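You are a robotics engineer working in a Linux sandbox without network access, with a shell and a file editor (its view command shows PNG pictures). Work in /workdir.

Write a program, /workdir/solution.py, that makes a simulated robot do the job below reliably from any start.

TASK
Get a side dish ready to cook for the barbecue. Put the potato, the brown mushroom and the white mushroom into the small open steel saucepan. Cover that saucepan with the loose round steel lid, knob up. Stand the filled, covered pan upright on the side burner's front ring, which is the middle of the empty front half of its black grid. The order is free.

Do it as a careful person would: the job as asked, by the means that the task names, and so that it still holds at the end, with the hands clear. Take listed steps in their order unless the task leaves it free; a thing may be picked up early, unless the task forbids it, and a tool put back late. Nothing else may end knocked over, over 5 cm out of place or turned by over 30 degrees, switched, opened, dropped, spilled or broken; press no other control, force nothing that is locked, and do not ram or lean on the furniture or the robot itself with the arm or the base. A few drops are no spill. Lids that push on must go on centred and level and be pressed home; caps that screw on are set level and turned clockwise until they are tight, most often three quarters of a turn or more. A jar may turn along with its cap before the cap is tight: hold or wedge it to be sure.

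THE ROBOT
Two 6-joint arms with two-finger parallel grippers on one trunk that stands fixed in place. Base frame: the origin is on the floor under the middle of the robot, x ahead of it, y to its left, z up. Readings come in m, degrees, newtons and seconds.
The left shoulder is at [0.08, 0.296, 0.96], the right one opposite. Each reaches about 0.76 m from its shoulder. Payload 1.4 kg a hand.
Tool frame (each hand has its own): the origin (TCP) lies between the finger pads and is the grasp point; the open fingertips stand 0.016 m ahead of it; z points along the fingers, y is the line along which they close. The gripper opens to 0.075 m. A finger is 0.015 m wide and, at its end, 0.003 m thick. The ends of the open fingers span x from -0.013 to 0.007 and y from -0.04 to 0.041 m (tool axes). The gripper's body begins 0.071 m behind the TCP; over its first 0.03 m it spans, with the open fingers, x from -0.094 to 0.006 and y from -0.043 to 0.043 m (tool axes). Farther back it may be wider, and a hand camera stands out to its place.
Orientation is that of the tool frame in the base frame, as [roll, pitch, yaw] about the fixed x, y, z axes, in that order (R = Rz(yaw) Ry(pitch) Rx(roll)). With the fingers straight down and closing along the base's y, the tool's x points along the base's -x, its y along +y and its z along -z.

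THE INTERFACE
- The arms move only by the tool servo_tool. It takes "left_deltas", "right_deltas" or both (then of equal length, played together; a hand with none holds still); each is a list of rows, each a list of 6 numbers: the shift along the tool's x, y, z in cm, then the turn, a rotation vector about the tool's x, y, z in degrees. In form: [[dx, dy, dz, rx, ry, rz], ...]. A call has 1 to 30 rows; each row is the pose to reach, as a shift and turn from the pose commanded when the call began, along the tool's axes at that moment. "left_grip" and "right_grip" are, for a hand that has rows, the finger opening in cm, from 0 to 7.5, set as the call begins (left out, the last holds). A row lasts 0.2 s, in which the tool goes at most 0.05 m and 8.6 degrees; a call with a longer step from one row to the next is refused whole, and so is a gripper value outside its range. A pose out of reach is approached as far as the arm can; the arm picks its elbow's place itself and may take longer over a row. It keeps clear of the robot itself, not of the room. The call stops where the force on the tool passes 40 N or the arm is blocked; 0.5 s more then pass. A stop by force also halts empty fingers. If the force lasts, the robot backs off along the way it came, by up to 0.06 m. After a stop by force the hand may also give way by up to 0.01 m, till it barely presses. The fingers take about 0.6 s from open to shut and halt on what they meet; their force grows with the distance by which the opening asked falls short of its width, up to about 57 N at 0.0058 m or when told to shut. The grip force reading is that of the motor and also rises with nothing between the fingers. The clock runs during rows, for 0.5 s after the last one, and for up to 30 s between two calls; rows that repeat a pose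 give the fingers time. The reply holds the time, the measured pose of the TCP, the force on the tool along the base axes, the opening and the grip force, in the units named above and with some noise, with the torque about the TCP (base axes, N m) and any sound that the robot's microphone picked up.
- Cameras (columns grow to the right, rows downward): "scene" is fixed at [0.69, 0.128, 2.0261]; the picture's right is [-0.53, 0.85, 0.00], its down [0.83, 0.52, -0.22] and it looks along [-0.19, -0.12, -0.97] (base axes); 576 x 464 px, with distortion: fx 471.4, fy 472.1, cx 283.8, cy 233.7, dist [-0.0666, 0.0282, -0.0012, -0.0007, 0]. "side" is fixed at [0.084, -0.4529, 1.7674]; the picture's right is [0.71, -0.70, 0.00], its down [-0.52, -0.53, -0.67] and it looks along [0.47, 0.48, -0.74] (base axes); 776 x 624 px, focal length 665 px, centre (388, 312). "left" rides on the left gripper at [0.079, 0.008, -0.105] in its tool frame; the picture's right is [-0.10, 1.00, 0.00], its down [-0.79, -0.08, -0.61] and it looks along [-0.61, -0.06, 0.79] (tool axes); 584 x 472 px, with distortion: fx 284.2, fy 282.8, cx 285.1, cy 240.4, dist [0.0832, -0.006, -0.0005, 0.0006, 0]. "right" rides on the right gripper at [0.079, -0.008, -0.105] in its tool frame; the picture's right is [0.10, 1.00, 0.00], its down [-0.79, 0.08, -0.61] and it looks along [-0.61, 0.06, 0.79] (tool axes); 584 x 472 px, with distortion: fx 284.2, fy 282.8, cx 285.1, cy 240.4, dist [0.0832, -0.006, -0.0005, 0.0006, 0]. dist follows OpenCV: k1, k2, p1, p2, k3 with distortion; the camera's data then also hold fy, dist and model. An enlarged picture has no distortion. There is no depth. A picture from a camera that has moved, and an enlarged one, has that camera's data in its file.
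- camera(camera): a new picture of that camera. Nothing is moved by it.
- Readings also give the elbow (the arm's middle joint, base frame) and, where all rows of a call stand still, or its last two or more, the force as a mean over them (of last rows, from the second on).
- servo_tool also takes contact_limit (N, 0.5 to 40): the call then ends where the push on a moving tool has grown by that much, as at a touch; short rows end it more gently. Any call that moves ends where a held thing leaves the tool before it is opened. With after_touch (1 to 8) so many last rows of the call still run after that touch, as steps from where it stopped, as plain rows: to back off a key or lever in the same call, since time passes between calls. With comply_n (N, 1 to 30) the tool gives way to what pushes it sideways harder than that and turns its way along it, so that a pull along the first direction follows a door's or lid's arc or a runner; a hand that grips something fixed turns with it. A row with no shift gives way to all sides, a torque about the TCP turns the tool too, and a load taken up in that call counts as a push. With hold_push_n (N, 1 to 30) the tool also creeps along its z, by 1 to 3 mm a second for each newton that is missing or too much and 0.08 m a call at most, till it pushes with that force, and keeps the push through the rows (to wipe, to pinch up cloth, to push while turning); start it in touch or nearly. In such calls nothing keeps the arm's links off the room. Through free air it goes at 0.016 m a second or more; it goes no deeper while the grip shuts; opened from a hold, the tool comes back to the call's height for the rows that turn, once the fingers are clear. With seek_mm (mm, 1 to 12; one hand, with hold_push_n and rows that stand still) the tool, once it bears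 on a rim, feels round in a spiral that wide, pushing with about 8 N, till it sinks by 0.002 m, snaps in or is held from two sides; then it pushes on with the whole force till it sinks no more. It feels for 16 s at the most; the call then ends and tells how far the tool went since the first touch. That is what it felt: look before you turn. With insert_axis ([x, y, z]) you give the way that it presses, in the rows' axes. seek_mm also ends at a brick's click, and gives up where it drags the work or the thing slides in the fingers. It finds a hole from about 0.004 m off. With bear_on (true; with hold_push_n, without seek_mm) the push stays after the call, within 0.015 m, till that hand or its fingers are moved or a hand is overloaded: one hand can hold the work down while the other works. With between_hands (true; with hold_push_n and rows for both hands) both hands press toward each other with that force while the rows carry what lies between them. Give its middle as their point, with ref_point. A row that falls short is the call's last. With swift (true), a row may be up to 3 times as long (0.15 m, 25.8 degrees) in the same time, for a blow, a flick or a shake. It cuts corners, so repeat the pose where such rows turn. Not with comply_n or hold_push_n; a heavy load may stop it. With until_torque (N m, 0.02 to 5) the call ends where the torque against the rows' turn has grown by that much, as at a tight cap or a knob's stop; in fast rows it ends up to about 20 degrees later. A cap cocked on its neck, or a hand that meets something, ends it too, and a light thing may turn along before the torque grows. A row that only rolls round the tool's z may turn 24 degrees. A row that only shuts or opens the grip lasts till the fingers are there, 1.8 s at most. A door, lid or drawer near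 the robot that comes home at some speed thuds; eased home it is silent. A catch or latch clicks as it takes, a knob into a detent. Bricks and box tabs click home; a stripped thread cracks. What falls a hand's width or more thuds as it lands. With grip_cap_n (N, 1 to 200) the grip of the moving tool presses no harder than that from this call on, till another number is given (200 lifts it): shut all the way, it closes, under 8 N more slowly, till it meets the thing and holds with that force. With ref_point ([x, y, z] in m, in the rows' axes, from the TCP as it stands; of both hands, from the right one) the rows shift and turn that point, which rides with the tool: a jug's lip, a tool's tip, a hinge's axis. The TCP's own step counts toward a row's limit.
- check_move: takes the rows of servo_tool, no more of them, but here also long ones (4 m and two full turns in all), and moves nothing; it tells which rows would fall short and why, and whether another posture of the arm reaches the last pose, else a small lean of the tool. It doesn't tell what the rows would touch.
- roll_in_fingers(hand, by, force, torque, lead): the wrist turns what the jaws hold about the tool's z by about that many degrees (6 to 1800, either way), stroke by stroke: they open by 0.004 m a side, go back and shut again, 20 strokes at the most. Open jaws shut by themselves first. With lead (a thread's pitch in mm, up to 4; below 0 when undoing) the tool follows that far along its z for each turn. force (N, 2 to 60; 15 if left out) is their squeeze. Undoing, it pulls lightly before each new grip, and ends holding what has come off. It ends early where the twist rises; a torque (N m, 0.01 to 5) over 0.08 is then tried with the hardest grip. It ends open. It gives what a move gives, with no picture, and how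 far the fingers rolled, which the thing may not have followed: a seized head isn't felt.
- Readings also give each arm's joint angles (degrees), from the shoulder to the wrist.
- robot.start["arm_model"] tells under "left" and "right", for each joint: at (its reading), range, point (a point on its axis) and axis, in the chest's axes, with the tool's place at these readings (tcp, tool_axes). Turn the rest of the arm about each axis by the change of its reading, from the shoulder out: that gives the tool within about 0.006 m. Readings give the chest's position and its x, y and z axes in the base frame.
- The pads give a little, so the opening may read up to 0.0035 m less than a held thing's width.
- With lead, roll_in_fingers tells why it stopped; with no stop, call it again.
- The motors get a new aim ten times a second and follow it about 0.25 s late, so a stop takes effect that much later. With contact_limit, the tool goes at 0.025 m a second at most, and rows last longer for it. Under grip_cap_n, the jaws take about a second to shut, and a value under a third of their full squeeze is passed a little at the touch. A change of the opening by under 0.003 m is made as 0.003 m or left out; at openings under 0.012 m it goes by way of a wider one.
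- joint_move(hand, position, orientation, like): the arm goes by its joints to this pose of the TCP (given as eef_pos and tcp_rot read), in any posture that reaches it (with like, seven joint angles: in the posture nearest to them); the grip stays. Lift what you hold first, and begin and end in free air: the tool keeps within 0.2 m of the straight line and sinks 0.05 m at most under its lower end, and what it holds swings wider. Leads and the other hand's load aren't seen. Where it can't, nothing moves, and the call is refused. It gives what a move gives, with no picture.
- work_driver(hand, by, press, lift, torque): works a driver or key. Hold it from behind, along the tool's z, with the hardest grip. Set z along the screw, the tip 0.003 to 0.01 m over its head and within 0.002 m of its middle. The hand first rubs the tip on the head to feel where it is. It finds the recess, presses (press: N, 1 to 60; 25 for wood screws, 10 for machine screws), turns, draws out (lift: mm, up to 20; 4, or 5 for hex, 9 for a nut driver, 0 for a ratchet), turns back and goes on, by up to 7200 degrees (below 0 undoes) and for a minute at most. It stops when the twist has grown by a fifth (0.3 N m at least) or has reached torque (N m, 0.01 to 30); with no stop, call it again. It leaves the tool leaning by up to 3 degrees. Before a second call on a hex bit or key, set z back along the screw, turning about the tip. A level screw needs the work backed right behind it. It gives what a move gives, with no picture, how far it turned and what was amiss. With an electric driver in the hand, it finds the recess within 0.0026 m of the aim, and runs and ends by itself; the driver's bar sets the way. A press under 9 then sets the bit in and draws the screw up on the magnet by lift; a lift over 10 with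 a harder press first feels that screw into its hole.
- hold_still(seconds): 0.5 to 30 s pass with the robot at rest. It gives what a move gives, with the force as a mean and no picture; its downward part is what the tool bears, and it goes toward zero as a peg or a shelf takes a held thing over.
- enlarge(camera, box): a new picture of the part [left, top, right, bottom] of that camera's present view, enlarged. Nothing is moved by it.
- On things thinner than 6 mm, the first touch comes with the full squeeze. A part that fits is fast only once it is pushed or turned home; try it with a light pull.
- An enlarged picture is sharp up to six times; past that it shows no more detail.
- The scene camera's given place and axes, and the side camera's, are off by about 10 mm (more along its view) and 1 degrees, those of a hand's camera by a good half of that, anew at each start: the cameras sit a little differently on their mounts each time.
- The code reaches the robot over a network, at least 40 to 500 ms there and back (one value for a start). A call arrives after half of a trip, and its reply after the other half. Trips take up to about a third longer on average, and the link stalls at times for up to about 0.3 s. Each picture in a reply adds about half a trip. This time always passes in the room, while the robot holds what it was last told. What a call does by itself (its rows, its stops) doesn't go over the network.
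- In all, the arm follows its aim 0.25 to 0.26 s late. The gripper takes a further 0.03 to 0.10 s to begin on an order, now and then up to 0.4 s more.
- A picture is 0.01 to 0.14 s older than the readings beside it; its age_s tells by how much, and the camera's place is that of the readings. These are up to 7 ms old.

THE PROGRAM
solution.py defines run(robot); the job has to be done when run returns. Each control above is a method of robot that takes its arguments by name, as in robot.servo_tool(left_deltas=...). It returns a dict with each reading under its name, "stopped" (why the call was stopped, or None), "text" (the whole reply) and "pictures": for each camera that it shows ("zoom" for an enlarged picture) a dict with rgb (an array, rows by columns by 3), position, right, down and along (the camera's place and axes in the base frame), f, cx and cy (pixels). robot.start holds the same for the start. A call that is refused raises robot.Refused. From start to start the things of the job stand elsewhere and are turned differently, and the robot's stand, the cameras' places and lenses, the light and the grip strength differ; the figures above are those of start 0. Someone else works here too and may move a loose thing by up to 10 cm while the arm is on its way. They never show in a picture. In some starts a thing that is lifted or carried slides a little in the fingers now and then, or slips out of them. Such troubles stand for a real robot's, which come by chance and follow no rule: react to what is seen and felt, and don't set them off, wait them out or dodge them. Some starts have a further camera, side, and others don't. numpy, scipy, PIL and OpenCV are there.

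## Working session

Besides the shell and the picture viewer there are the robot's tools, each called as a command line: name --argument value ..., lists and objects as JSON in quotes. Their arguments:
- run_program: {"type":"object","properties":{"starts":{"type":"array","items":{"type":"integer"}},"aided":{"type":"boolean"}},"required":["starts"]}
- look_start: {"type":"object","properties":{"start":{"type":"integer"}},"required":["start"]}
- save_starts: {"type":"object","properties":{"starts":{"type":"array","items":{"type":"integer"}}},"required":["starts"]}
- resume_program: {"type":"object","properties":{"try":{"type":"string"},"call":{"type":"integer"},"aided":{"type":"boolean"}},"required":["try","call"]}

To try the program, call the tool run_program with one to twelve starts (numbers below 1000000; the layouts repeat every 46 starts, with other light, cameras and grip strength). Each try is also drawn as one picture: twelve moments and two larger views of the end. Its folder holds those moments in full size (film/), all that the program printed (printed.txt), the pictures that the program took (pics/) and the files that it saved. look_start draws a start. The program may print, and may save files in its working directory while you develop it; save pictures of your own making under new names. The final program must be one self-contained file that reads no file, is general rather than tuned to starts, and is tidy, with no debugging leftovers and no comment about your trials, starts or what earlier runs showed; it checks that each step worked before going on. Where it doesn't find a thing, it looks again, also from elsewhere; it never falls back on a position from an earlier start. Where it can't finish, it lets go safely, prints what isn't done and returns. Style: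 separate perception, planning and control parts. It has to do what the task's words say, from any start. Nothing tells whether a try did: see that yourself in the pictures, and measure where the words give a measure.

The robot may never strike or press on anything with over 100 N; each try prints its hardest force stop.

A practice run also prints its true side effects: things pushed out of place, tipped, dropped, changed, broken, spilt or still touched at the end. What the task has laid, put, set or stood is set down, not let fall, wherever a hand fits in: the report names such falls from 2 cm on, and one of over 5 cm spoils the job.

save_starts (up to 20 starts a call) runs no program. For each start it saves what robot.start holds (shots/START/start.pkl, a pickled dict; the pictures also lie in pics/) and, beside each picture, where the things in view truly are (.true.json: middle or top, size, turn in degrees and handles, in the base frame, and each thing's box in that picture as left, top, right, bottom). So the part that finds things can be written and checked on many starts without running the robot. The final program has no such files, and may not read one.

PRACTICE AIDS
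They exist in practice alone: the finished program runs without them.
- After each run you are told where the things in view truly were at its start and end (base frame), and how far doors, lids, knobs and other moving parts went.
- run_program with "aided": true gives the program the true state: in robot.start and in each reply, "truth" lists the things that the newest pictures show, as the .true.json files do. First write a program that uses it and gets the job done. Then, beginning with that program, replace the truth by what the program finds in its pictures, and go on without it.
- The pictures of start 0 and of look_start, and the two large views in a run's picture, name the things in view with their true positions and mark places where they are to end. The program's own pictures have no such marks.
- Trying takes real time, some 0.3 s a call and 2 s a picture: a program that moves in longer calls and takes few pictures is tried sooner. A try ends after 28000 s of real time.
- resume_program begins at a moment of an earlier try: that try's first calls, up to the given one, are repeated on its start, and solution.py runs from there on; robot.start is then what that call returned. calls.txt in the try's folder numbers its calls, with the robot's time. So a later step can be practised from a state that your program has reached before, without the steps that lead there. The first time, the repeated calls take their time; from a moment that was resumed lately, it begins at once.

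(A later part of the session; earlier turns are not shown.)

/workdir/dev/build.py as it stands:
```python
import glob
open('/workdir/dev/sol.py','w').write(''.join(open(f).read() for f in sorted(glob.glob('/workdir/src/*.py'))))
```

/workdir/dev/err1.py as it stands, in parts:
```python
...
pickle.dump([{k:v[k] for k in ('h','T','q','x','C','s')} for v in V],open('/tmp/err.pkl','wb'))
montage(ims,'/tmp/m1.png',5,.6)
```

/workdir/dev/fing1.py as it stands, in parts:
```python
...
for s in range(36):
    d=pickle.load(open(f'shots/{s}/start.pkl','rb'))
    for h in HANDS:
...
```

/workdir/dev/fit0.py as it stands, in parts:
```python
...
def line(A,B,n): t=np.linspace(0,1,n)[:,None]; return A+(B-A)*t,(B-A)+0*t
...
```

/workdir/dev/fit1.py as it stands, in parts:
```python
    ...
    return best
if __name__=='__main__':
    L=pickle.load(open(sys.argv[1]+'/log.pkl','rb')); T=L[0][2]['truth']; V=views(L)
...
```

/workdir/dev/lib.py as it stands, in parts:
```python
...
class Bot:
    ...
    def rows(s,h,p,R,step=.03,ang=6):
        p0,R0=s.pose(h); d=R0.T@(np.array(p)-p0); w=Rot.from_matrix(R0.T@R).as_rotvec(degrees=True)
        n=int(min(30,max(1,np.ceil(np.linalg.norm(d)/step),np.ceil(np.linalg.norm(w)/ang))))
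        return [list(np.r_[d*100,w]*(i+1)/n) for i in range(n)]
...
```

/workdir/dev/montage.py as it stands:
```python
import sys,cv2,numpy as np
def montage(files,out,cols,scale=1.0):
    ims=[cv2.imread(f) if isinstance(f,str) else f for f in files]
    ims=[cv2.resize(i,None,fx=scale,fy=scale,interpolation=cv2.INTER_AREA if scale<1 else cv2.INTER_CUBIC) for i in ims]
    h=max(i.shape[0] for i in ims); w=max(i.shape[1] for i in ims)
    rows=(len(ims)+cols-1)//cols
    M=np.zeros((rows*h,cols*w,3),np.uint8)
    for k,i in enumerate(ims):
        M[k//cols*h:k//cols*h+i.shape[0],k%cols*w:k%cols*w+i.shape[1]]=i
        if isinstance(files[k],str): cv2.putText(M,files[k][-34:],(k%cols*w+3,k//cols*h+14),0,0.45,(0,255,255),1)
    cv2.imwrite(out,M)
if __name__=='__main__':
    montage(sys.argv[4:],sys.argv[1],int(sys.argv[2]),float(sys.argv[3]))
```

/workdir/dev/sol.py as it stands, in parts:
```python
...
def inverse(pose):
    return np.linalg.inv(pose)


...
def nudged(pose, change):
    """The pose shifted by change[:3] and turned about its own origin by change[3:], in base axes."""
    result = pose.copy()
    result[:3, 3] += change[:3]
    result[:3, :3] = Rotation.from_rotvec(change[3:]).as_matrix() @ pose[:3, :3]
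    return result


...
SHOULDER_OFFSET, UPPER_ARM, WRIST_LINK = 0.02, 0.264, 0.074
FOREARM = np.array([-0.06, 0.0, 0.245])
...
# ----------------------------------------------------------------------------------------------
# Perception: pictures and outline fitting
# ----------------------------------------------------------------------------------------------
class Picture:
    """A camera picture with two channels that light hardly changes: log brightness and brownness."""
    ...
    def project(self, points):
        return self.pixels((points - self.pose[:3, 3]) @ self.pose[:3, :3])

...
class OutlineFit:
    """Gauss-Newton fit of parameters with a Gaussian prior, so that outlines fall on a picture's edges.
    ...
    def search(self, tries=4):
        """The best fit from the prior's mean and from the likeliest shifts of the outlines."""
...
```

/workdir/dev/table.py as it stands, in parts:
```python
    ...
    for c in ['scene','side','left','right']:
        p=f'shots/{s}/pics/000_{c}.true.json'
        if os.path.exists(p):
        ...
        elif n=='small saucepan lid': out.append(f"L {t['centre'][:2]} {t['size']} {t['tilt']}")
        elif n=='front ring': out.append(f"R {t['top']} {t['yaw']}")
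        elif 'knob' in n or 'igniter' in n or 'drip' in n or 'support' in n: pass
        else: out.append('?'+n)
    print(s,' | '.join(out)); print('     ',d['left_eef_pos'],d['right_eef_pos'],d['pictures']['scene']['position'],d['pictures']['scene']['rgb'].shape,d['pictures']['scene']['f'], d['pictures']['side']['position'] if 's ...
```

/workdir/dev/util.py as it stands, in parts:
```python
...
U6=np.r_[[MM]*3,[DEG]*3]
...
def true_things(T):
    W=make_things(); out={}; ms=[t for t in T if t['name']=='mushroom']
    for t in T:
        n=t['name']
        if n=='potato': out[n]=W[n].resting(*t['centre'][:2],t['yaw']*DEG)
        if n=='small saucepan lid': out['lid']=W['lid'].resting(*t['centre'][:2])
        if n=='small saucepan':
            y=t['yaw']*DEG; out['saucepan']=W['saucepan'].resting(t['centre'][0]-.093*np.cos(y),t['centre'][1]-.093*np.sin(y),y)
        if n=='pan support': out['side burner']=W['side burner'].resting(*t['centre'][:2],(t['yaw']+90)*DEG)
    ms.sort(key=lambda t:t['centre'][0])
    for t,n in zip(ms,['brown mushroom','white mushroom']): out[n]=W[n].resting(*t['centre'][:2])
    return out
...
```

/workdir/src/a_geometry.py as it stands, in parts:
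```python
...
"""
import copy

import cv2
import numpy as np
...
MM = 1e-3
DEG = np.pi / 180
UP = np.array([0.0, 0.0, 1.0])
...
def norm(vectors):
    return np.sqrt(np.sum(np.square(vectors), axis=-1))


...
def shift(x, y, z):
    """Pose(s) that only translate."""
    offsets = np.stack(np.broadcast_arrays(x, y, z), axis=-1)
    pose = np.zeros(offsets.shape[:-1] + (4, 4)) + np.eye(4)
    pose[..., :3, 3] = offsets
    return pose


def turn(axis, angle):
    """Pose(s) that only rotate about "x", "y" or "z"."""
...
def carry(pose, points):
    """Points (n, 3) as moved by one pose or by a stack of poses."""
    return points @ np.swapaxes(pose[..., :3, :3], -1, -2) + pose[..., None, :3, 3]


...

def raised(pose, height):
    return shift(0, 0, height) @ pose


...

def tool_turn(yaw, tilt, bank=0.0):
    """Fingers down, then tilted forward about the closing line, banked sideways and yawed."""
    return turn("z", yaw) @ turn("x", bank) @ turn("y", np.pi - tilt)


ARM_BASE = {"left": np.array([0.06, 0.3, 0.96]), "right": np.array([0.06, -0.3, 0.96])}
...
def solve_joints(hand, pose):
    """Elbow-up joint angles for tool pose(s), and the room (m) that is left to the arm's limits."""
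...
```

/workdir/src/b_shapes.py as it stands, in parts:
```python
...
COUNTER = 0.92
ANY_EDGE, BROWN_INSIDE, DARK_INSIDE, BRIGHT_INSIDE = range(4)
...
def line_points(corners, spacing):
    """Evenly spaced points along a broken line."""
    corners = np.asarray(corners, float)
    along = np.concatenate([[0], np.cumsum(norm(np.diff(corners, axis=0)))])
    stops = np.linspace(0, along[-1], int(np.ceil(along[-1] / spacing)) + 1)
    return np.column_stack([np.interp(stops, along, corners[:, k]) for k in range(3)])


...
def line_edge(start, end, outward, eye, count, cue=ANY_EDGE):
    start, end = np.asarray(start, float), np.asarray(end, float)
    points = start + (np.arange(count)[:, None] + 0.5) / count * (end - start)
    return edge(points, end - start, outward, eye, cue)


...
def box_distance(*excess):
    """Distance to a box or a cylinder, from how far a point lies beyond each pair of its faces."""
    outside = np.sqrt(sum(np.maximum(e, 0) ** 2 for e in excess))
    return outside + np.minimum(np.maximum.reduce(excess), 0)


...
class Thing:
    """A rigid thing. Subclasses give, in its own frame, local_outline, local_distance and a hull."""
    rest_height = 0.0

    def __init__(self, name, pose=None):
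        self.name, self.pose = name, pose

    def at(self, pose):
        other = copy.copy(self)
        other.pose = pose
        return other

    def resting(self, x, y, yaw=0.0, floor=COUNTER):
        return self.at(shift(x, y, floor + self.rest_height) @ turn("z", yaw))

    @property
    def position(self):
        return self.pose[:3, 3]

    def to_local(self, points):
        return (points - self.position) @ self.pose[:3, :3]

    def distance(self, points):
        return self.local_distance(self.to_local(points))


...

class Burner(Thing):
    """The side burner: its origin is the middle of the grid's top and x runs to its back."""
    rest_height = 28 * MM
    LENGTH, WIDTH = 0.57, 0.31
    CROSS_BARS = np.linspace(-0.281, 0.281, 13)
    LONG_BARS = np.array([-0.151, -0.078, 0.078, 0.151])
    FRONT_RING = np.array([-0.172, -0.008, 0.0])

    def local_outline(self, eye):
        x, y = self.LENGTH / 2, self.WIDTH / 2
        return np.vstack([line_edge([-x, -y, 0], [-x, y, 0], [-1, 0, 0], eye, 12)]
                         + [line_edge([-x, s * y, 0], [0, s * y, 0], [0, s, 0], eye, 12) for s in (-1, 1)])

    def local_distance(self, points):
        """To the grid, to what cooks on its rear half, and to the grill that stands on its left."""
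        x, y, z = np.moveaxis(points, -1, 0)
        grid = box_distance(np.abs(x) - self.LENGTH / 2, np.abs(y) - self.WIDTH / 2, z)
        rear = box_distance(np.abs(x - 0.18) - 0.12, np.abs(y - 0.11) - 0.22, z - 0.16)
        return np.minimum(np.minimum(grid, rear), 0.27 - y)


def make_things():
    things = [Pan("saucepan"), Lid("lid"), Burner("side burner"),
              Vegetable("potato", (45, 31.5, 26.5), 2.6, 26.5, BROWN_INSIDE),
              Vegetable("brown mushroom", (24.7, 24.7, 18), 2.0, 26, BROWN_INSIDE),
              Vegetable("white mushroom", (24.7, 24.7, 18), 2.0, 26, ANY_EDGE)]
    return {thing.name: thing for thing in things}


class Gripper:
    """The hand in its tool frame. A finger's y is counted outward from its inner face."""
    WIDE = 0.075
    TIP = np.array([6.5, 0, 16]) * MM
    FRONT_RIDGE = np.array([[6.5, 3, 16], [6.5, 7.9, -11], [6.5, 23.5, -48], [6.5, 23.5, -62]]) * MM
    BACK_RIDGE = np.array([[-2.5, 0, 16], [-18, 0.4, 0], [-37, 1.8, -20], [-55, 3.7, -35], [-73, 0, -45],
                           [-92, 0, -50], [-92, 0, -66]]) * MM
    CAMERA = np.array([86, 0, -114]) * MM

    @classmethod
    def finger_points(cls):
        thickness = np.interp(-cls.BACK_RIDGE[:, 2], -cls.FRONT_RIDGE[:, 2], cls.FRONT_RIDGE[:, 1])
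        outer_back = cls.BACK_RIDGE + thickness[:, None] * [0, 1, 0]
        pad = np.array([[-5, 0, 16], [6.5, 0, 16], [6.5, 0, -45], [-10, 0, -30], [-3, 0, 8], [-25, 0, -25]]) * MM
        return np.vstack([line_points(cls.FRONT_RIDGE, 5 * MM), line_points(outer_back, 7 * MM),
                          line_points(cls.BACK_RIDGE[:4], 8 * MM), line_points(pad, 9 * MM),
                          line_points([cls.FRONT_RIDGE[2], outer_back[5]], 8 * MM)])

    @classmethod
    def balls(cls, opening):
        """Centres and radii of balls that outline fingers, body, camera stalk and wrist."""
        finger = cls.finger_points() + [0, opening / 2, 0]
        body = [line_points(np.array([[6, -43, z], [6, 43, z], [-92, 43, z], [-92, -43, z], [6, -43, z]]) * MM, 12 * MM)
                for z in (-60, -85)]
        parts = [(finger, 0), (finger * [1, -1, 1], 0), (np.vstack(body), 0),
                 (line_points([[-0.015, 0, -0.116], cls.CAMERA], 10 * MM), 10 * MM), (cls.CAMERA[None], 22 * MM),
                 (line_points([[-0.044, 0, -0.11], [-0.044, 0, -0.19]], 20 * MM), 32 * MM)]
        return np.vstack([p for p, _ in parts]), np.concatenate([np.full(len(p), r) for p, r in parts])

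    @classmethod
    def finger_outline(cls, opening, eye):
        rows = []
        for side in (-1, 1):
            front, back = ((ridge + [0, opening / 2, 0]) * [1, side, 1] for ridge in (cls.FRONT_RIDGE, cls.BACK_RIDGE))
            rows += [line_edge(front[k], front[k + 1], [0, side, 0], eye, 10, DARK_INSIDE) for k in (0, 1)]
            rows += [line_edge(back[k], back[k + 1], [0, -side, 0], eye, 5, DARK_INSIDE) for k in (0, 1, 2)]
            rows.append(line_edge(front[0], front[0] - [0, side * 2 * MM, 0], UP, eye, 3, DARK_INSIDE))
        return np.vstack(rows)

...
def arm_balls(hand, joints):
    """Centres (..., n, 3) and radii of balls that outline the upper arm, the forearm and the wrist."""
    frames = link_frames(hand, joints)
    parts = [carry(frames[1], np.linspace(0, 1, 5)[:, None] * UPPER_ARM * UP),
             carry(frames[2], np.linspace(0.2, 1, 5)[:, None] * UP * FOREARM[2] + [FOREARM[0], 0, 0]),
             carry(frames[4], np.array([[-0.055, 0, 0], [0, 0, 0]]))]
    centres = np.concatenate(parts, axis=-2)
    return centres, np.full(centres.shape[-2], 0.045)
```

```bash
cd /workdir && python3 - <<'E'
p='src/a_geometry.py'; s=open(p).read()
s=s.replace('''def raised(pose, height):''','''def between(start, end, fractions):
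    """Poses on the straight way from start to end, for one pair or for stacks; fractions is the first axis."""
    rotation = Rotation.from_matrix(end[..., :3, :3] @ np.swapaxes(start[..., :3, :3], -1, -2)).as_rotvec()
    poses = []
    for fraction in fractions:
        pose = start + fraction * (end - start)
        pose[..., :3, :3] = Rotation.from_rotvec(fraction * rotation).as_matrix() @ start[..., :3, :3]
        poses.append(pose)
    return np.array(poses)


def raised(pose, height):''')
s=s.replace('''def tool_turn(yaw, tilt, bank=0.0):
    """Fingers down, then tilted forward about the closing line, banked sideways and yawed."""
    return turn("z", yaw) @ turn("x", bank) @ turn("y", np.pi - tilt)
''','''def tool_turn(yaw, tilt, roll):
    """The fingers point down and forward along yaw, tilted from the vertical and rolled about their axis."""
    return turn("z", yaw) @ turn("y", np.pi - tilt) @ turn("z", roll)
''')
open(p,'w').write(s)

p='src/b_shapes.py'; s=open(p).read()
a=s.index("    @classmethod\n    def finger_points"); b=s.index("    @classmethod\n    def finger_outline")
s=s[:a]+'''    @classmethod
    def finger_balls(cls, opening):
        """Points along the edges of both fingers."""
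        thickness = np.interp(-cls.BACK_RIDGE[:, 2], -cls.FRONT_RIDGE[:, 2], cls.FRONT_RIDGE[:, 1])
        outer_back = cls.BACK_RIDGE * [1, 0, 1] + thickness[:, None] * [0, 1, 0]
        pad = np.array([[6.5, 0, 16], [6.5, 0, 2], [6.5, 0, -12], [6.5, 0, -30], [-3, 0, 16], [-3, 0, 4],
                        [-3, 0, -8], [-11, 0, 7], [-17, 0, -2], [-15, 0, -16], [-28, 0, -12]]) * MM
        finger = np.vstack([line_points(cls.FRONT_RIDGE, 9 * MM), line_points(outer_back[:6], 16 * MM), pad])
        finger[:, 1] += opening / 2
        points = np.vstack([finger, finger * [1, -1, 1]])
        return points, np.zeros(len(points))

    @classmethod
    def body_balls(cls):
        """Centres and radii of balls that outline the gripper's body, its camera and the wrist."""
        frame = np.array([[0, -39, -64], [0, 39, -64], [-86, 39, -64], [-86, -39, -64], [0, -39, -64]]) * MM
        parts = [(line_points(frame, 18 * MM), 9 * MM), (line_points(frame[:2] - 0.02 * UP, 20 * MM), 9 * MM),
                 (line_points([[0, 0, -0.116], cls.CAMERA], 15 * MM), 12 * MM), (cls.CAMERA[None], 22 * MM),
                 (line_points([[-0.044, 0, -0.11], [-0.044, 0, -0.19]], 30 * MM), 33 * MM)]
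        return np.vstack([p for p, _ in parts]), np.concatenate([np.full(len(p), r) for p, r in parts])

'''+s[b:]
s=s.replace("    TIP = np.array([6.5, 0, 16]) * MM\n","")
open(p,'w').write(s)
E
cat > src/e_planning.py <<'E'


# ----------------------------------------------------------------------------------------------
# Planning: grasps, placements and ways that the arms can reach and that touch nothing
# ----------------------------------------------------------------------------------------------

def minimise(cost, low, high, size=90, rounds=45):
    """Differential evolution in a box; cost takes a stack of parameter rows."""
    random = np.random.default_rng(0)
    pool = random.uniform(low, high, (12 * size, len(low)))
    costs = cost(pool)
    for _ in range(rounds):
        order = np.argsort(costs)[:size]
        pool, costs = pool[order], costs[order]
        leader, first, second = (pool[random.integers(n, size=size)] for n in (size // 5, size, size))
        trial = pool + random.uniform(0.3, 0.9, (size, 1)) * (leader - pool + first - second)
        trial = np.clip(np.where(random.random(pool.shape) < 0.9, trial, pool), low, high)
        trial_costs = cost(trial)
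        pool = np.where((trial_costs < costs)[:, None], trial, pool)
        costs = np.minimum(trial_costs, costs)
    return pool[np.argmin(costs)], costs.min()


def strain(margin, wanted):
    """Nothing where a margin is as large as wanted, 1 where half of it is left, and steep from there."""
    missing = 2 * np.maximum(1 - margin / wanted, 0)
    return np.where(missing < 2, 0.5 * (missing ** 2 + missing ** 4), 18 * missing - 26)


def clearance(points, obstacles, radii=0.0):
    """The smallest gap between each set of balls and the counter or the obstacles."""
    gaps = points[..., 2] - COUNTER
    for thing in obstacles:
        near = norm(points - thing.position) < thing.extent + 0.06
        gaps[near] = np.minimum(gaps[near], thing.distance(points[near]))
    return (gaps - radii).min(axis=-1)


def arm_strain(hand, poses, opening, obstacles, finger_gap=6 * MM, body_gap=14 * MM):
    """Strains (..., 3) of reach, of the fingers' clearance and of the clearance of the rest of the arm."""
    joints, room = solve_joints(hand, poses)
    fingers = Gripper.finger_points(opening)
    body, body_radii = Gripper.body_balls()
    arm, arm_radii = arm_balls(hand, joints)
    rest = clearance(np.concatenate([carry(poses, body), arm], axis=-2), obstacles, np.r_[body_radii, arm_radii])
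    return np.stack([strain(room, 10 * MM), strain(clearance(carry(poses, fingers), obstacles), finger_gap),
                     strain(rest, body_gap)], axis=-1)
E
python3 - <<'E'
p='/workdir/src/b_shapes.py'; s=open(p).read()
s=s.replace('''def finger_balls(cls, opening):''','''def finger_points(cls, opening):''').replace('''        points = np.vstack([finger, finger * [1, -1, 1]])
        return points, np.zeros(len(points))''','''        return np.vstack([finger, finger * [1, -1, 1]])''')
s=s.replace('''    def to_local(self, points):''','''    @property
    def extent(self):
        return norm(self.hull).max()

    def to_local(self, points):''')
s=s.replace('''    FRONT_RING = np.array([-0.172, -0.008, 0.0])
''','''    FRONT_RING = np.array([-0.172, -0.008, 0.0])
    extent = np.inf
''')
s=s.replace('''    @classmethod
    def finger_points''','''    @classmethod
    @functools.lru_cache()
    def finger_points''').replace('''    @classmethod
    def body_balls''','''    @classmethod
    @functools.lru_cache()
    def body_balls''')
open(p,'w').write(s)
p='/workdir/src/a_geometry.py'; s=open(p).read()
s=s.replace("import copy\n","import copy\nimport functools\n")
open(p,'w').write(s)
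E
python3 dev/build.py
cat > dev/pl0.py <<'E'
from util import *
import json,time
def layout(s):
    T=[]
    for c in ['scene','side']:
        t=json.load(open(f'shots/{s}/pics/000_{c}.true.json'))['things']
        if len(t)>len(T): T=t
    return true_things(T)
def grasp(c,P): return shift(*c)@tool_turn(P[:,0],P[:,1],P[:,2])@shift(-P[:,3],0,-P[:,4])
LOW=np.array([-2,0,-2.1,-8*MM,-10*MM]);HIGH=np.array([2,1.5,2.1,0,9*MM])
def report(h,G,op,obs):
    q,room=solve_joints(h,G); b,r=Gripper.body_balls()
    return 'room %.0f fing %.0f body %.0f bank %.0f'%(room/MM,clearance(carry(G,Gripper.finger_points(op)),obs)/MM,clearance(carry(G,b),obs,r)/MM,np.arcsin(G[2,1])/DEG)
if __name__=='__main__':
  for s in range(36):
    W=layout(s); t0=time.time(); out=[]
    for name,op in (('potato',.075),('lid',.05)):
        th=W[name]; c=th.position+(UP*.034 if name=='lid' else 0); obs=[t for t in W.values() if name=='potato' or t.name!='potato']
        def cost(P):
            G=grasp(c,P); return arm_strain('right',G,op,obs).sum(-1)+(np.arcsin(G[:,2,1])/(30*DEG))**2+((P[:,4]+.002)/.015)**2
        P,k=minimise(cost,LOW,HIGH); G=grasp(c,P[None])[0]
        out.append('%s r%.2f %5.1f %s %s'%(name[0],norm(c[:2]-ARM_BASE['right'][:2]),k,(P[:3]/DEG).round(),report('right',G,op,obs)))
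    print(s,' | '.join(out),round(time.time()-t0,1))
E
python3 dev/pl0.py
```

```text
0 p r0.51  22.9 [-42.  26.   0.] room 16 fing 6 body -4 bank 0 | l r0.61  23.0 [-27.  60.  -0.] room 78 fing 5 body -5 bank -0 0.7
1 p r0.41  22.9 [-2.  0. -7.] room 12 fing 6 body 27 bank -0 | l r0.48  23.1 [-10.  14.   0.] room 10 fing 5 body 53 bank 0 0.6
2 p r0.52  22.9 [-42.  35.   0.] room 10 fing 6 body -3 bank 0 | l r0.61  23.0 [15. 60. -0.] room 85 fing 5 body -5 bank -0 0.7
3 p r0.59  23.3 [-20.  39.  19.] room 10 fing 5 body 17 bank 12 | l r0.71  25.5 [ 0. 62. 13.] room 5 fing 3 body -5 bank 11 0.5
4 p r0.54  22.9 [54. 40.  0.] room 44 fing 6 body 16 bank 0 | l r0.62  23.0 [-3. 60.  0.] room 79 fing 5 body -5 bank 0 0.5
5 p r0.58  22.9 [-36.  52.   0.] room 22 fing 6 body 4 bank 0 | l r0.64  23.0 [-25.  60.   0.] room 31 fing 5 body -5 bank 0 0.5
6 p r0.57  22.9 [60. 47. -0.] room 26 fing 6 body 14 bank -0 | l r0.62  23.0 [-6. 60. -0.] room 77 fing 5 body -5 bank -0 0.5
7 p r0.48  22.9 [-42.  22.  -0.] room 26 fing 6 body -0 bank -0 | l r0.61  23.0 [-15.  60.   0.] room 80 fing 5 body -5 bank 0 0.5
8 p r0.54  22.9 [-42.  33.   0.] room 13 fing 6 body -4 bank 0 | l r0.69  23.0 [ 7. 60. -0.] room 14 fing 5 body -5 bank -0 0.6
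9 p r0.59  22.9 [-10.  39.   2.] room 10 fing 6 body -5 bank 2 | l r0.61  23.0 [-44.  60.   0.] room 45 fing 5 body -5 bank 0 0.5
10 p r0.55  22.9 [-39.  38.   6.] room 10 fing 6 body -4 bank 3 | l r0.65  23.0 [-14.  60.   0.] room 48 fing 5 body -5 bank 0 0.5
11 p r0.58  23.0 [-36.  40.  12.] room 10 fing 5 body -5 bank 8 | l r0.66  23.0 [-6. 60. -0.] room 44 fing 5 body -5 bank -0 0.5
12 p r0.48  22.9 [-42.  22.  -0.] room 26 fing 6 body -0 bank -0 | l r0.59  23.0 [-6. 60. -0.] room 108 fing 5 body -5 bank -0 0.5
13 p r0.51  22.9 [-42.  26.   0.] room 16 fing 6 body -4 bank 0 | l r0.70  23.5 [-4. 62.  7.] room 8 fing 5 body -5 bank 6 0.5
14 p r0.57  23.1 [-23.  37.  17.] room 10 fing 5 body 15 bank 10 | l r0.71  23.7 [ 2. 62.  8.] room 7 fing 5 body -5 bank 7 0.4
15 p r0.55  22.9 [34. 42. -0.] room 57 fing 6 body 15 bank -0 | l r0.62  23.0 [-34.  60.   0.] room 69 fing 5 body -5 bank 0 0.5
16 p r0.50  22.9 [65. 38.  0.] room 46 fing 6 body 17 bank 0 | l r0.59  23.0 [-28.  60.   0.] room 87 fing 5 body -5 bank 0 0.5
17 p r0.52  22.9 [-42.  35.   0.] room 10 fing 6 body -3 bank 0 | l r0.61  23.0 [21. 60. -0.] room 79 fing 5 body -5 bank -0 0.5
18 p r0.55  22.9 [-39.  38.   6.] room 10 fing 6 body -4 bank 3 | l r0.70  23.3 [ 8. 61. -4.] room 9 fing 6 body -5 bank -4 0.6
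19 p r0.58  23.0 [-36.  40.  12.] room 10 fing 5 body -5 bank 8 | l r0.73  61.8 [-3. 67. 18.] room 2 fing 1 body -16 bank 16 0.5
20 p r0.48  22.9 [-42.  22.  -0.] room 26 fing 6 body -0 bank -0 | l r0.66  23.0 [-15.  60.   0.] room 39 fing 5 body -5 bank 0 0.6
21 p r0.57  23.1 [-23.  37.  17.] room 10 fing 5 body 15 bank 10 | l r0.70  23.4 [ 3. 61.  5.] room 9 fing 6 body -5 bank 4 0.4
22 p r0.55  22.9 [-39.  38.   6.] room 10 fing 6 body -4 bank 3 | l r0.73  50.1 [ 12.  66. -17.] room 2 fing 1 body -12 bank -16 0.6
23 p r0.71  25.5 [ 18.  61. -25.] room 5 fing 3 body -5 bank -21 | l r0.75  78.6 [-18.  72.  61.] room 8 fing -7 body 4 bank 56 0.5
24 p r0.55  22.9 [-43.  39.  -0.] room 29 fing 6 body 16 bank -0 | l r0.71  28.3 [-2. 63. 15.] room 3 fing 2 body -5 bank 13 0.6
25 p r0.64  25.9 [  10.   34. -120.] room 6 fing 3 body -5 bank -29 | l r0.71  24.4 [-4. 62. 10.] room 6 fing 4 body -5 bank 9 0.5
26 p r0.60  23.5 [-15.  43.  22.] room 10 fing 4 body 19 bank 15 | l r0.70  23.4 [ 6. 62. -6.] room 8 fing 6 body -5 bank -5 0.4
27 p r0.48  22.9 [-42.  22.  -0.] room 26 fing 6 body -0 bank -0 | l r0.56  23.0 [-40.  60.  -0.] room 87 fing 5 body -5 bank -0 0.6
28 p r0.48  22.9 [-42.  22.  -0.] room 26 fing 6 body -0 bank -0 | l r0.56  23.0 [63. 60. -0.] room 11 fing 5 body -5 bank -0 0.6
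29 p r0.63  22.9 [54. 55.  0.] room 13 fing 6 body -5 bank 0 | l r0.61  23.0 [ 6. 60. -0.] room 80 fing 5 body -5 bank -0 0.5
30 p r0.58  22.9 [-34.  53.  -0.] room 31 fing 6 body 4 bank -0 | l r0.68  23.0 [-1. 60. -0.] room 19 fing 5 body -5 bank -0 0.5
31 p r0.48  22.9 [-42.  22.  -0.] room 26 fing 6 body -0 bank -0 | l r0.61  23.0 [37. 60. -0.] room 54 fing 5 body -5 bank -0 0.5
32 p r0.40  22.9 [-19.   0.  71.] room 29 fing 6 body 27 bank 0 | l r0.46  23.1 [-11.  10.  -0.] room 10 fing 5 body 54 bank -0 0.5
33 p r0.54  22.9 [-42.  33.   0.] room 13 fing 6 body -4 bank 0 | l r0.67  23.0 [-21.  60.  -0.] room 21 fing 5 body -5 bank -0 0.6
34 p r0.64  23.2 [ 65.  58. -16.] room 10 fing 5 body -5 bank -13 | l r0.71  29.1 [ 4. 63. 15.] room 3 fing 2 body -5 bank 14 0.4
35 p r0.59  22.9 [-40.  52.  -0.] room 10 fing 6 body 4 bank -0 | l r0.72  44.9 [-4. 65. 17.] room 2 fing 1 body -10 bank 16 0.4
```

```bash
cd /workdir && cat > dev/ortho.py <<'E'
from util import *
from pl0 import layout
def calibrated(s,cam='scene'):
    d=pickle.load(open(f'shots/{s}/start.pkl','rb')); W=layout(s); pic=Picture(d['pictures'][cam]); th=[t for n,t in W.items() if n!='side burner']; P0=pic.pose.copy()
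    f=OutlineFit(pic,th,lambda x:[inverse(nudged(P0,x))@t.pose for t in th],np.zeros(6),np.diag(np.r_[[12*MM]*3,[1*DEG]*3]**2))
    r=f.search(6); pic.pose=nudged(P0,r.parameters); return pic,W,r
def ortho(pic,T,z,x0,x1,y0,y1,res):
    X,Y=np.meshgrid(np.arange(x1,x0,-res),np.arange(y1,y0,-res),indexing='ij')
    P=carry(T,np.stack([X,Y,0*X],-1)); P[...,2]=z
    return cv2.remap(pic.rgb[...,::-1],*np.moveaxis(pic.project(P).astype('f'),-1,0),cv2.INTER_CUBIC)
if __name__=='__main__':
    ims=[];ims2=[]
    for s in range(36):
        pic,W,r=calibrated(s); print(s,(r.parameters/U6).round(1),r.support)
        ims.append(ortho(pic,W['side burner'].pose,.92,-.6,.4,-1.1,.5,.001)); ims2.append(ortho(pic,W['side burner'].pose,.947,-.35,.35,-.25,.35,.001))
    def med(ims):
        A=np.array(ims); return np.ma.median(np.ma.masked_where(np.repeat(A.max(-1,keepdims=True)==0,3,-1),A),axis=0).filled(0).astype(np.uint8)
    M=med(ims[::2]); M2=med(ims2)
    for v in range(-6,5): cv2.line(M,(0,400-v*100),(1600,400-v*100),(0,255,255) if v else (0,0,255),1)
    for v in range(-11,6): cv2.line(M,(500-v*100,0),(500-v*100,1000),(0,255,255) if v else (0,0,255),1)
    cv2.imwrite('/tmp/m1.png',M); cv2.imwrite('/tmp/m2.png',M2)
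    g=M2.mean(-1); 
    from scipy.signal import find_peaks
    p=g[:,210:490].mean(1); print('cross',350-find_peaks(p,prominence=4)[0])
    p=g[350:630].mean(0); print('long',350-find_peaks(p,prominence=3)[0])
E
python3 dev/ortho.py
```

```text
0 [ 5.9 -1.1 -4.5  0.   0.5  0.4] [0.72 0.82 0.86 0.96 0.98]
1 [  7.5  -5.4 -13.4  -0.4  -0.3  -1.2] [0.79 0.84 0.92 0.99 0.93]Traceback (most recent call last):
  File "/workdir/dev/ortho.py", line 15, in <module>
    ims.append(ortho(pic,W['side burner'].pose,.92,-.6,.4,-1.1,.5,.001)); ims2.append(ortho(pic,W['side burner'].pose,.947,-.35,.35,-.25,.35,.001))
                         ~^^^^^^^^^^^^^^^
KeyError: 'side burner'
```

```bash
cd /workdir && python3 - <<'E'
p='dev/util.py'; s=open(p).read()
s=s.replace("        if n=='pan support': out['side burner']=W['side burner'].resting(*t['centre'][:2],(t['yaw']+90)*DEG)\n",
"""        if n=='front ring':
            y=(t['yaw']+90)*DEG; c=t['top']-turn('z',y)[:3,:3]@[-.1747,-.010,0]; out['side burner']=W['side burner'].resting(*c[:2],y)
""")
open(p,'w').write(s)
E
python3 dev/ortho.py | tail -39
```

```text
0 [ 5.9 -1.1 -4.5  0.   0.5  0.4] [0.72 0.82 0.86 0.96 0.98]
1 [  7.5  -5.4 -13.4  -0.4  -0.3  -1.2] [0.79 0.84 0.92 0.99 0.93]
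2 [  3.4  -0.7 -15.    0.1   0.5   0.1] [0.63 0.86 0.79 0.97 0.96]
3 [ 7.6  5.2 15.4 -0.5  0.2  0.3] [0.72 0.87 0.82 0.97 0.98]
4 [ 4.5 -0.7 -4.8 -0.2 -0.3 -0.4] [0.76 0.7  0.86 0.98 0.98]
5 [-4.5 -3.2  4.   0.2  0.9 -0.5] [0.71 0.75 0.84 0.96 0.94]
6 [10.2 -5.9 -6.8  1.  -0.4  0.6] [0.73 0.84 0.83 0.9  0.95]
7 [ 0.3 -0.5 -3.9 -0.4 -0.2  0.2] [0.8  0.75 0.8  0.97 0.91]
8 [12.4  4.9 -4.6  0.7  0.   0.4] [0.72 0.8  0.81 0.96 0.98]
9 [ 6.9 -2.9 14.1  0.3 -0.5 -0.7] [0.74 0.95 0.78 0.95 0.97]
10 [ 3.4 -7.2  6.5  0.6 -0.3 -0.3] [0.67 0.9  0.85 0.94 0.95]
11 [ 0.2 -7.  -7.9 -0.2  0.7  0.5] [0.63 0.87 0.73 0.9  0.97]
12 [-5.6  8.6 15.6  0.1  0.4 -0.2] [0.75 0.81 0.83 0.99 0.92]
13 [-8.2 -3.9 32.2 -0.8  0.7  1.3] [0.82 0.87 0.86 0.96 0.96]
14 [ 6.7  2.2  9.6 -0.5  0.3  0.4] [0.65 0.87 0.82 0.98 0.95]
15 [ 7.9 -2.6  0.7  0.1 -0.   0.4] [0.59 0.8  0.86 0.99 0.96]
16 [-5.8 -8.7  6.6 -0.5  0.2  0.2] [0.8  0.8  0.76 0.98 0.93]
17 [8.9 5.1 1.5 0.4 0.2 0.5] [0.79 0.86 0.82 0.98 0.98]
18 [11.3 -5.9 10.3 -0.4 -0.8 -0.3] [0.73 0.89 0.87 0.97 0.97]
19 [10.  -2.5  0.7  0.6 -0.4 -0.5] [0.71 0.76 0.79 0.84 0.96]
20 [-2.9  5.7 -1.9 -0.  -0.   0.4] [0.74 0.81 0.91 0.97 0.99]
21 [  3.8  -3.5 -15.6   0.2   0.8   0.2] [0.74 0.88 0.83 0.98 0.97]
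22 [ 5.5  3.   1.   0.2  0.2 -1. ] [0.82 0.9  0.87 0.98 0.94]
23 [ 5.2  1.9  2.6  0.6  0.5 -0.7] [0.89 0.8  0.86 0.97 0.99]
24 [ 3.4 -5.2 14.7  0.6  1.   0.3] [0.64 0.88 0.86 0.76 0.96]
25 [ 3.  -6.6  3.   0.4 -0.2 -0.3] [0.76 0.78 0.86 0.98 0.98]
26 [ 8.6  0.9 -1.3 -0.3  0.  -0.1] [0.56 0.81 0.89 0.96 0.95]
27 [ 2.  -4.6 -7.6  0.2  1.1 -0.2] [0.72 0.84 0.83 0.99 0.98]
28 [ 8.1 -2.   1.3  0.5  0.3 -0.1] [0.67 0.8  0.79 0.96 0.95]
29 [ 9.4  1.7 16.6  0.1  0.4  0. ] [0.59 0.72 0.82 0.96 0.92]
30 [ 1.3  7.4 -1.7  0.7  0.9 -0.1] [0.62 0.77 0.88 0.97 0.99]
31 [  1.7   0.3 -11.6   0.4   0.2  -1. ] [0.66 0.77 0.83 0.94 0.97]
32 [ 0.1 -0.4  2.1  0.6  0.3  0.2] [0.74 0.88 0.83 0.98 0.96]
33 [ 7.  -5.7 -9.2  0.9  0.1  0.7] [0.75 0.82 0.88 0.98 0.98]
34 [  4.7   3.1 -14.1   0.9   0.1  -1.1] [0.63 0.86 0.85 0.93 0.96]
35 [12.5 -0.3 13.5  0.7 -0.4  0.4] [0.65 0.88 0.82 0.96 0.96]
cross [ 312  233  187  140   94   47    0  -46  -57  -93 -103 -140 -150 -186 -206 -233 -247 -280 -308]
long [ 275  249  221  181   75   30  -75 -127 -150 -185 -195 -207]
```

View /tmp/m1.png

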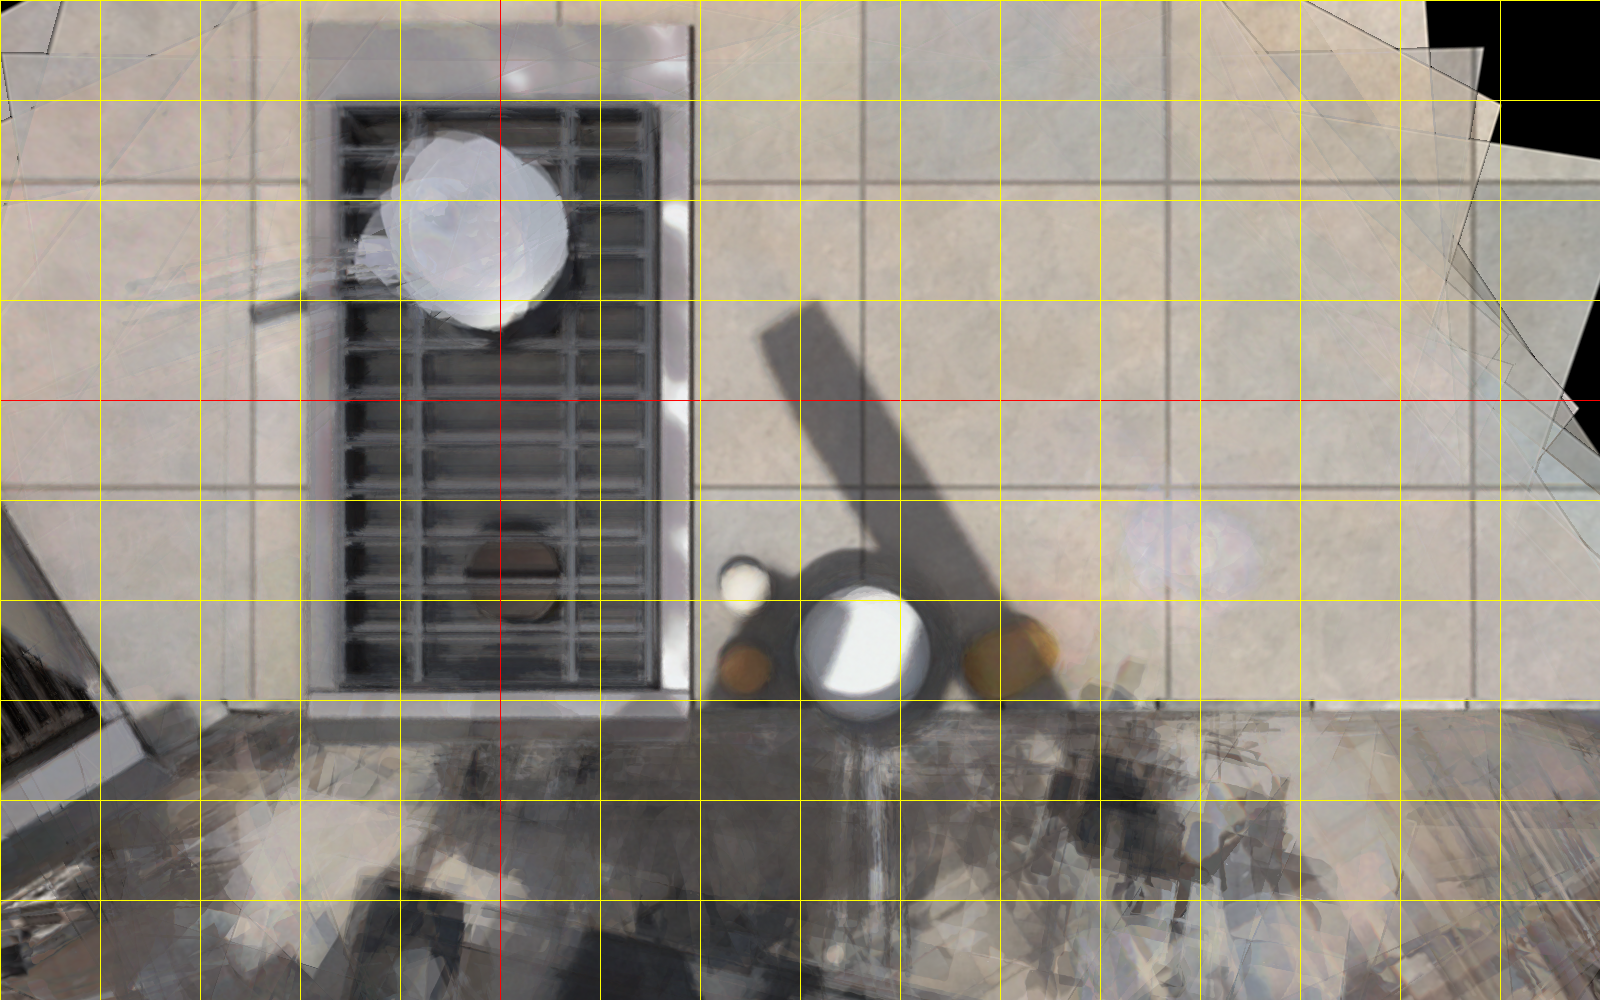

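View /tmp/m2.png

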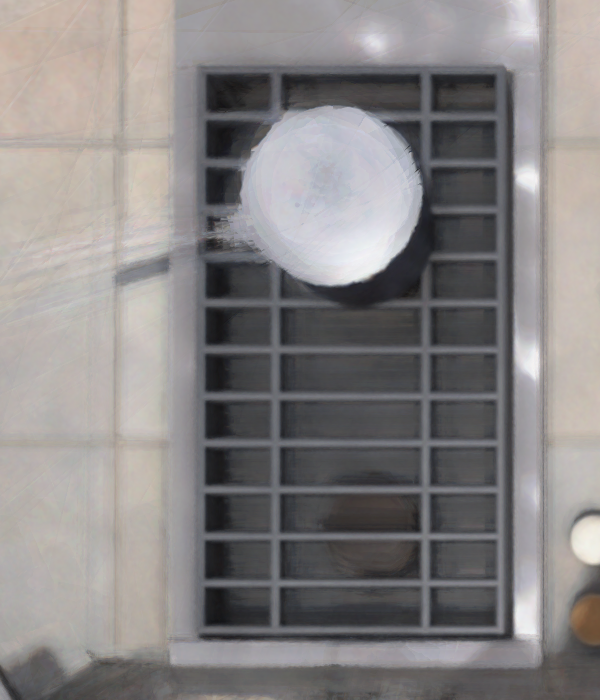

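```bash
cd /workdir && python3 - <<'E'
p='src/b_shapes.py'; s=open(p).read()
a=s.index("class Burner(Thing):"); b=s.index("def make_things")
s=s[:a]+'''class Burner(Thing):
    """The side burner in its counter: the origin is the middle of the grid's top and x runs to its back."""
    rest_height = 28 * MM
    CROSS_BARS = np.linspace(-0.28, 0.28, 13)
    LONG_BARS = np.array([-0.15, -0.075, 0.075, 0.15])
    BAR = 8 * MM
    FRONT_RING = np.array([-0.172, -0.008, 0.0])
    COUNTER_EDGE = -0.31
    extent = np.inf

    def local_outline(self, eye):
        """Both flanks of the bars of the grid's front half."""
        rows = []
        for side in (-1, 1):
            flank = side * self.BAR / 2
            rows += [line_edge([x + flank, -0.15, 0], [x + flank, 0.15, 0], [side, 0, 0], eye, 8, BRIGHT_INSIDE)
                     for x in self.CROSS_BARS[:7]]
            rows += [line_edge([-0.28, y + flank, 0], [0, y + flank, 0], [0, side, 0], eye, 6, BRIGHT_INSIDE)
                     for y in self.LONG_BARS]
        return np.vstack(rows)

    def local_distance(self, points):
        """To the grid, its steel frame, the counter, the control panel, the rear half and the grill."""
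        x, y, z = np.moveaxis(points, -1, 0)
        return np.minimum.reduce([box_distance(-0.286 - x, np.abs(y) - 0.156, z),
                                  box_distance(-0.32 - x, np.abs(y) - 0.195, z + 0.02),
                                  box_distance(self.COUNTER_EDGE - x, z + self.rest_height),
                                  box_distance(-0.42 - x, np.abs(y) - 0.2, z + 0.085),
                                  box_distance(0.04 - x, -0.1 - y, z - 0.17),
                                  np.maximum(0.53 * (x + 0.35) - 0.85 * (y - 0.32), -0.5 - x)])


'''+s[b:]
s=s.replace('''    outside = np.sqrt(sum(np.maximum(e, 0) ** 2 for e in excess))
    return outside + np.minimum(np.maximum.reduce(excess), 0)''','''    outside = np.sqrt(sum(np.maximum(e, 0) ** 2 for e in excess))
    return outside + np.minimum(functools.reduce(np.maximum, excess), 0)''')
s=s.replace('''    parts = [carry(frames[1], np.linspace(0, 1, 5)[:, None] * UPPER_ARM * UP),
             carry(frames[2], np.linspace(0.2, 1, 5)[:, None] * UP * FOREARM[2] + [FOREARM[0], 0, 0]),''','''    parts = [carry(frames[2], np.linspace(0, 1, 6)[:, None] * UP * FOREARM[2] + [FOREARM[0], 0, 0]),''').replace("outline the upper arm, the forearm and the wrist","outline the forearm and the wrist")
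open(p,'w').write(s)
p='src/e_planning.py'; s=open(p).read()
s=s.replace('''and the counter or the obstacles."""
    gaps = points[..., 2] - COUNTER
''','''and the obstacles."""
    gaps = np.full(points.shape[:-1], 0.06)
''')
open(p,'w').write(s)
E
python3 dev/build.py; python3 dev/pl0.py
```

```text
0 p r0.51   0.0 [-27.  19.  11.] room 10 fing 6 body 14 bank 3 | l r0.61   0.1 [13. 60.  0.] room 75 fing 5 body 14 bank 0 0.5
1 p r0.41   0.0 [-115.    0. -120.] room 12 fing 6 body 27 bank -0 | l r0.48   0.2 [-9. 51.  0.] room 139 fing 5 body 21 bank 0 0.5
2 p r0.52   0.1 [-31.  27.   5.] room 10 fing 5 body 13 bank 2 | l r0.61   0.2 [13. 54. -0.] room 62 fing 5 body 14 bank -0 0.6
3 p r0.59   0.4 [-20.  39.  19.] room 10 fing 5 body 17 bank 12 | l r0.71  21.7 [-1. 61. 18.] room 2 fing 1 body -1 bank 15 0.5
4 p r0.54   0.0 [54. 36.  0.] room 31 fing 6 body 18 bank 0 | l r0.62   0.2 [13. 54.  0.] room 52 fing 5 body 14 bank 0 0.5
5 p r0.58   0.0 [-35.  48.   0.] room 10 fing 6 body 14 bank 0 | l r0.64   0.2 [13. 56. -0.] room 37 fing 5 body 14 bank -0 0.5
6 p r0.57   0.0 [60. 44.  0.] room 16 fing 6 body 15 bank 0 | l r0.62   0.2 [10. 53. -0.] room 47 fing 5 body 14 bank -0 0.5
7 p r0.48   0.0 [-38.  13.   2.] room 11 fing 6 body 14 bank 1 | l r0.61   0.2 [-17.  53.  -0.] room 53 fing 5 body 14 bank -0 0.5
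8 p r0.54   0.1 [-30.  27.   6.] room 10 fing 5 body 14 bank 3 | l r0.69   1.5 [-5. 57.  8.] room 7 fing 5 body 8 bank 7 0.6
9 p r0.59   0.2 [ 0. 35.  6.] room 10 fing 5 body 13 bank 3 | l r0.61   0.2 [-4. 53.  0.] room 58 fing 5 body 14 bank 0 0.5
10 p r0.55   0.1 [-28.  32.  10.] room 11 fing 5 body 13 bank 5 | l r0.65   0.2 [13. 57.  0.] room 30 fing 5 body 14 bank 0 0.5
11 p r0.58   0.2 [-25.  36.  15.] room 10 fing 5 body 14 bank 9 | l r0.66   0.0 [13. 68.  0.] room 61 fing 6 body 14 bank 0 0.7
12 p r0.48   0.0 [-38.  14.   2.] room 10 fing 6 body 14 bank 0 | l r0.59   0.2 [13. 54.  0.] room 77 fing 5 body 14 bank 0 0.5
13 p r0.51   0.0 [-27.  19.  11.] room 10 fing 6 body 14 bank 3 | l r0.70  12.7 [  2.  60. -16.] room 3 fing 2 body 2 bank -14 0.5
14 p r0.57   0.3 [-23.  37.  17.] room 10 fing 5 body 14 bank 10 | l r0.71  13.9 [-1. 60. 16.] room 3 fing 2 body 1 bank 14 0.5
15 p r0.55   0.0 [34. 33. -0.] room 23 fing 6 body 19 bank -0 | l r0.62   0.0 [13. 71. -0.] room 95 fing 6 body 14 bank -0 0.5
16 p r0.50   0.0 [68. 35.  0.] room 35 fing 6 body 18 bank 0 | l r0.59   0.2 [13. 53.  0.] room 72 fing 5 body 14 bank 0 0.5
17 p r0.52   0.1 [-30.  27.   6.] room 10 fing 5 body 13 bank 3 | l r0.61   0.2 [13. 55.  0.] room 66 fing 5 body 14 bank 0 0.5
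18 p r0.55   0.1 [-28.  32.  10.] room 11 fing 5 body 13 bank 5 | l r0.70   9.3 [ 11.  60. -15.] room 4 fing 2 body 3 bank -13 0.5
19 p r0.58   0.2 [-25.  36.  15.] room 10 fing 5 body 14 bank 9 | l r0.73  55.5 [ 14.  68. -58.] room 7 fing -7 body 9 bank -52 0.5
20 p r0.48   0.0 [-38.  13.   2.] room 11 fing 6 body 14 bank 1 | l r0.66   0.2 [-2. 53. -0.] room 18 fing 5 body 14 bank -0 0.5
21 p r0.57   0.3 [-23.  37.  17.] room 10 fing 5 body 14 bank 10 | l r0.70   9.6 [-0. 60. 15.] room 4 fing 2 body 3 bank 13 0.5
22 p r0.55   0.1 [-28.  32.  10.] room 11 fing 5 body 13 bank 5 | l r0.73  54.5 [ 11.  68. -57.] room 13 fing -7 body 7 bank -51 0.5
23 p r0.71  18.2 [ 19.  60. -29.] room 3 fing 1 body 1 bank -25 | l r0.75  59.6 [-28.  68.  86.] room 8 fing -7 body 11 bank 67 0.5
24 p r0.55   0.0 [-41.  37.   0.] room 23 fing 6 body 18 bank 0 | l r0.71  27.4 [-2. 62. 18.] room 2 fing 1 body -3 bank 15 0.5
25 p r0.64   6.1 [ 29.  38. 120.] room 8 fing 1 body 27 bank 32 | l r0.71  18.0 [  4.  61. -17.] room 2 fing 1 body 1 bank -15 0.5
26 p r0.60   0.7 [-15.  43.  22.] room 10 fing 4 body 19 bank 15 | l r0.70  10.7 [ 0. 60. 15.] room 3 fing 2 body 2 bank 13 0.5
27 p r0.48   0.0 [-38.  14.   2.] room 10 fing 6 body 14 bank 0 | l r0.56   0.2 [13. 59.  0.] room 120 fing 5 body 14 bank 0 0.5
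28 p r0.48   0.0 [-38.  14.   1.] room 10 fing 6 body 14 bank 0 | l r0.56   0.2 [12. 57.  0.] room 114 fing 5 body 14 bank 0 0.5
29 p r0.63   0.1 [46. 49. -8.] room 10 fing 6 body 14 bank -6 | l r0.61   0.0 [ 6. 80.  0.] room 111 fing 8 body 18 bank 0 0.5
30 p r0.58   0.0 [-34.  46.  -0.] room 12 fing 6 body 14 bank -0 | l r0.68   1.1 [ 2. 56. -8.] room 8 fing 5 body 9 bank -6 0.5
31 p r0.48   0.0 [-38.  13.   2.] room 11 fing 6 body 14 bank 1 | l r0.61   0.2 [23. 53.  0.] room 52 fing 5 body 14 bank 0 0.5
32 p r0.40   0.0 [-81.   0.  11.] room 29 fing 6 body 27 bank 0 | l r0.46   0.2 [-7. 10.  0.] room 10 fing 6 body 27 bank 0 0.7
33 p r0.54   0.1 [-30.  27.   6.] room 10 fing 5 body 14 bank 3 | l r0.67   0.4 [-5. 55. -1.] room 9 fing 6 body 11 bank -1 0.6
34 p r0.64   0.8 [ 57.  53. -20.] room 9 fing 4 body 13 bank -16 | l r0.71  28.4 [ 13.  62. -18.] room 2 fing 1 body -3 bank -16 0.6
35 p r0.59   0.0 [-35.  49.   1.] room 10 fing 6 body 14 bank 1 | l r0.72  46.1 [-0. 65. 18.] room 3 fing 1 body -11 bank 16 0.5
```

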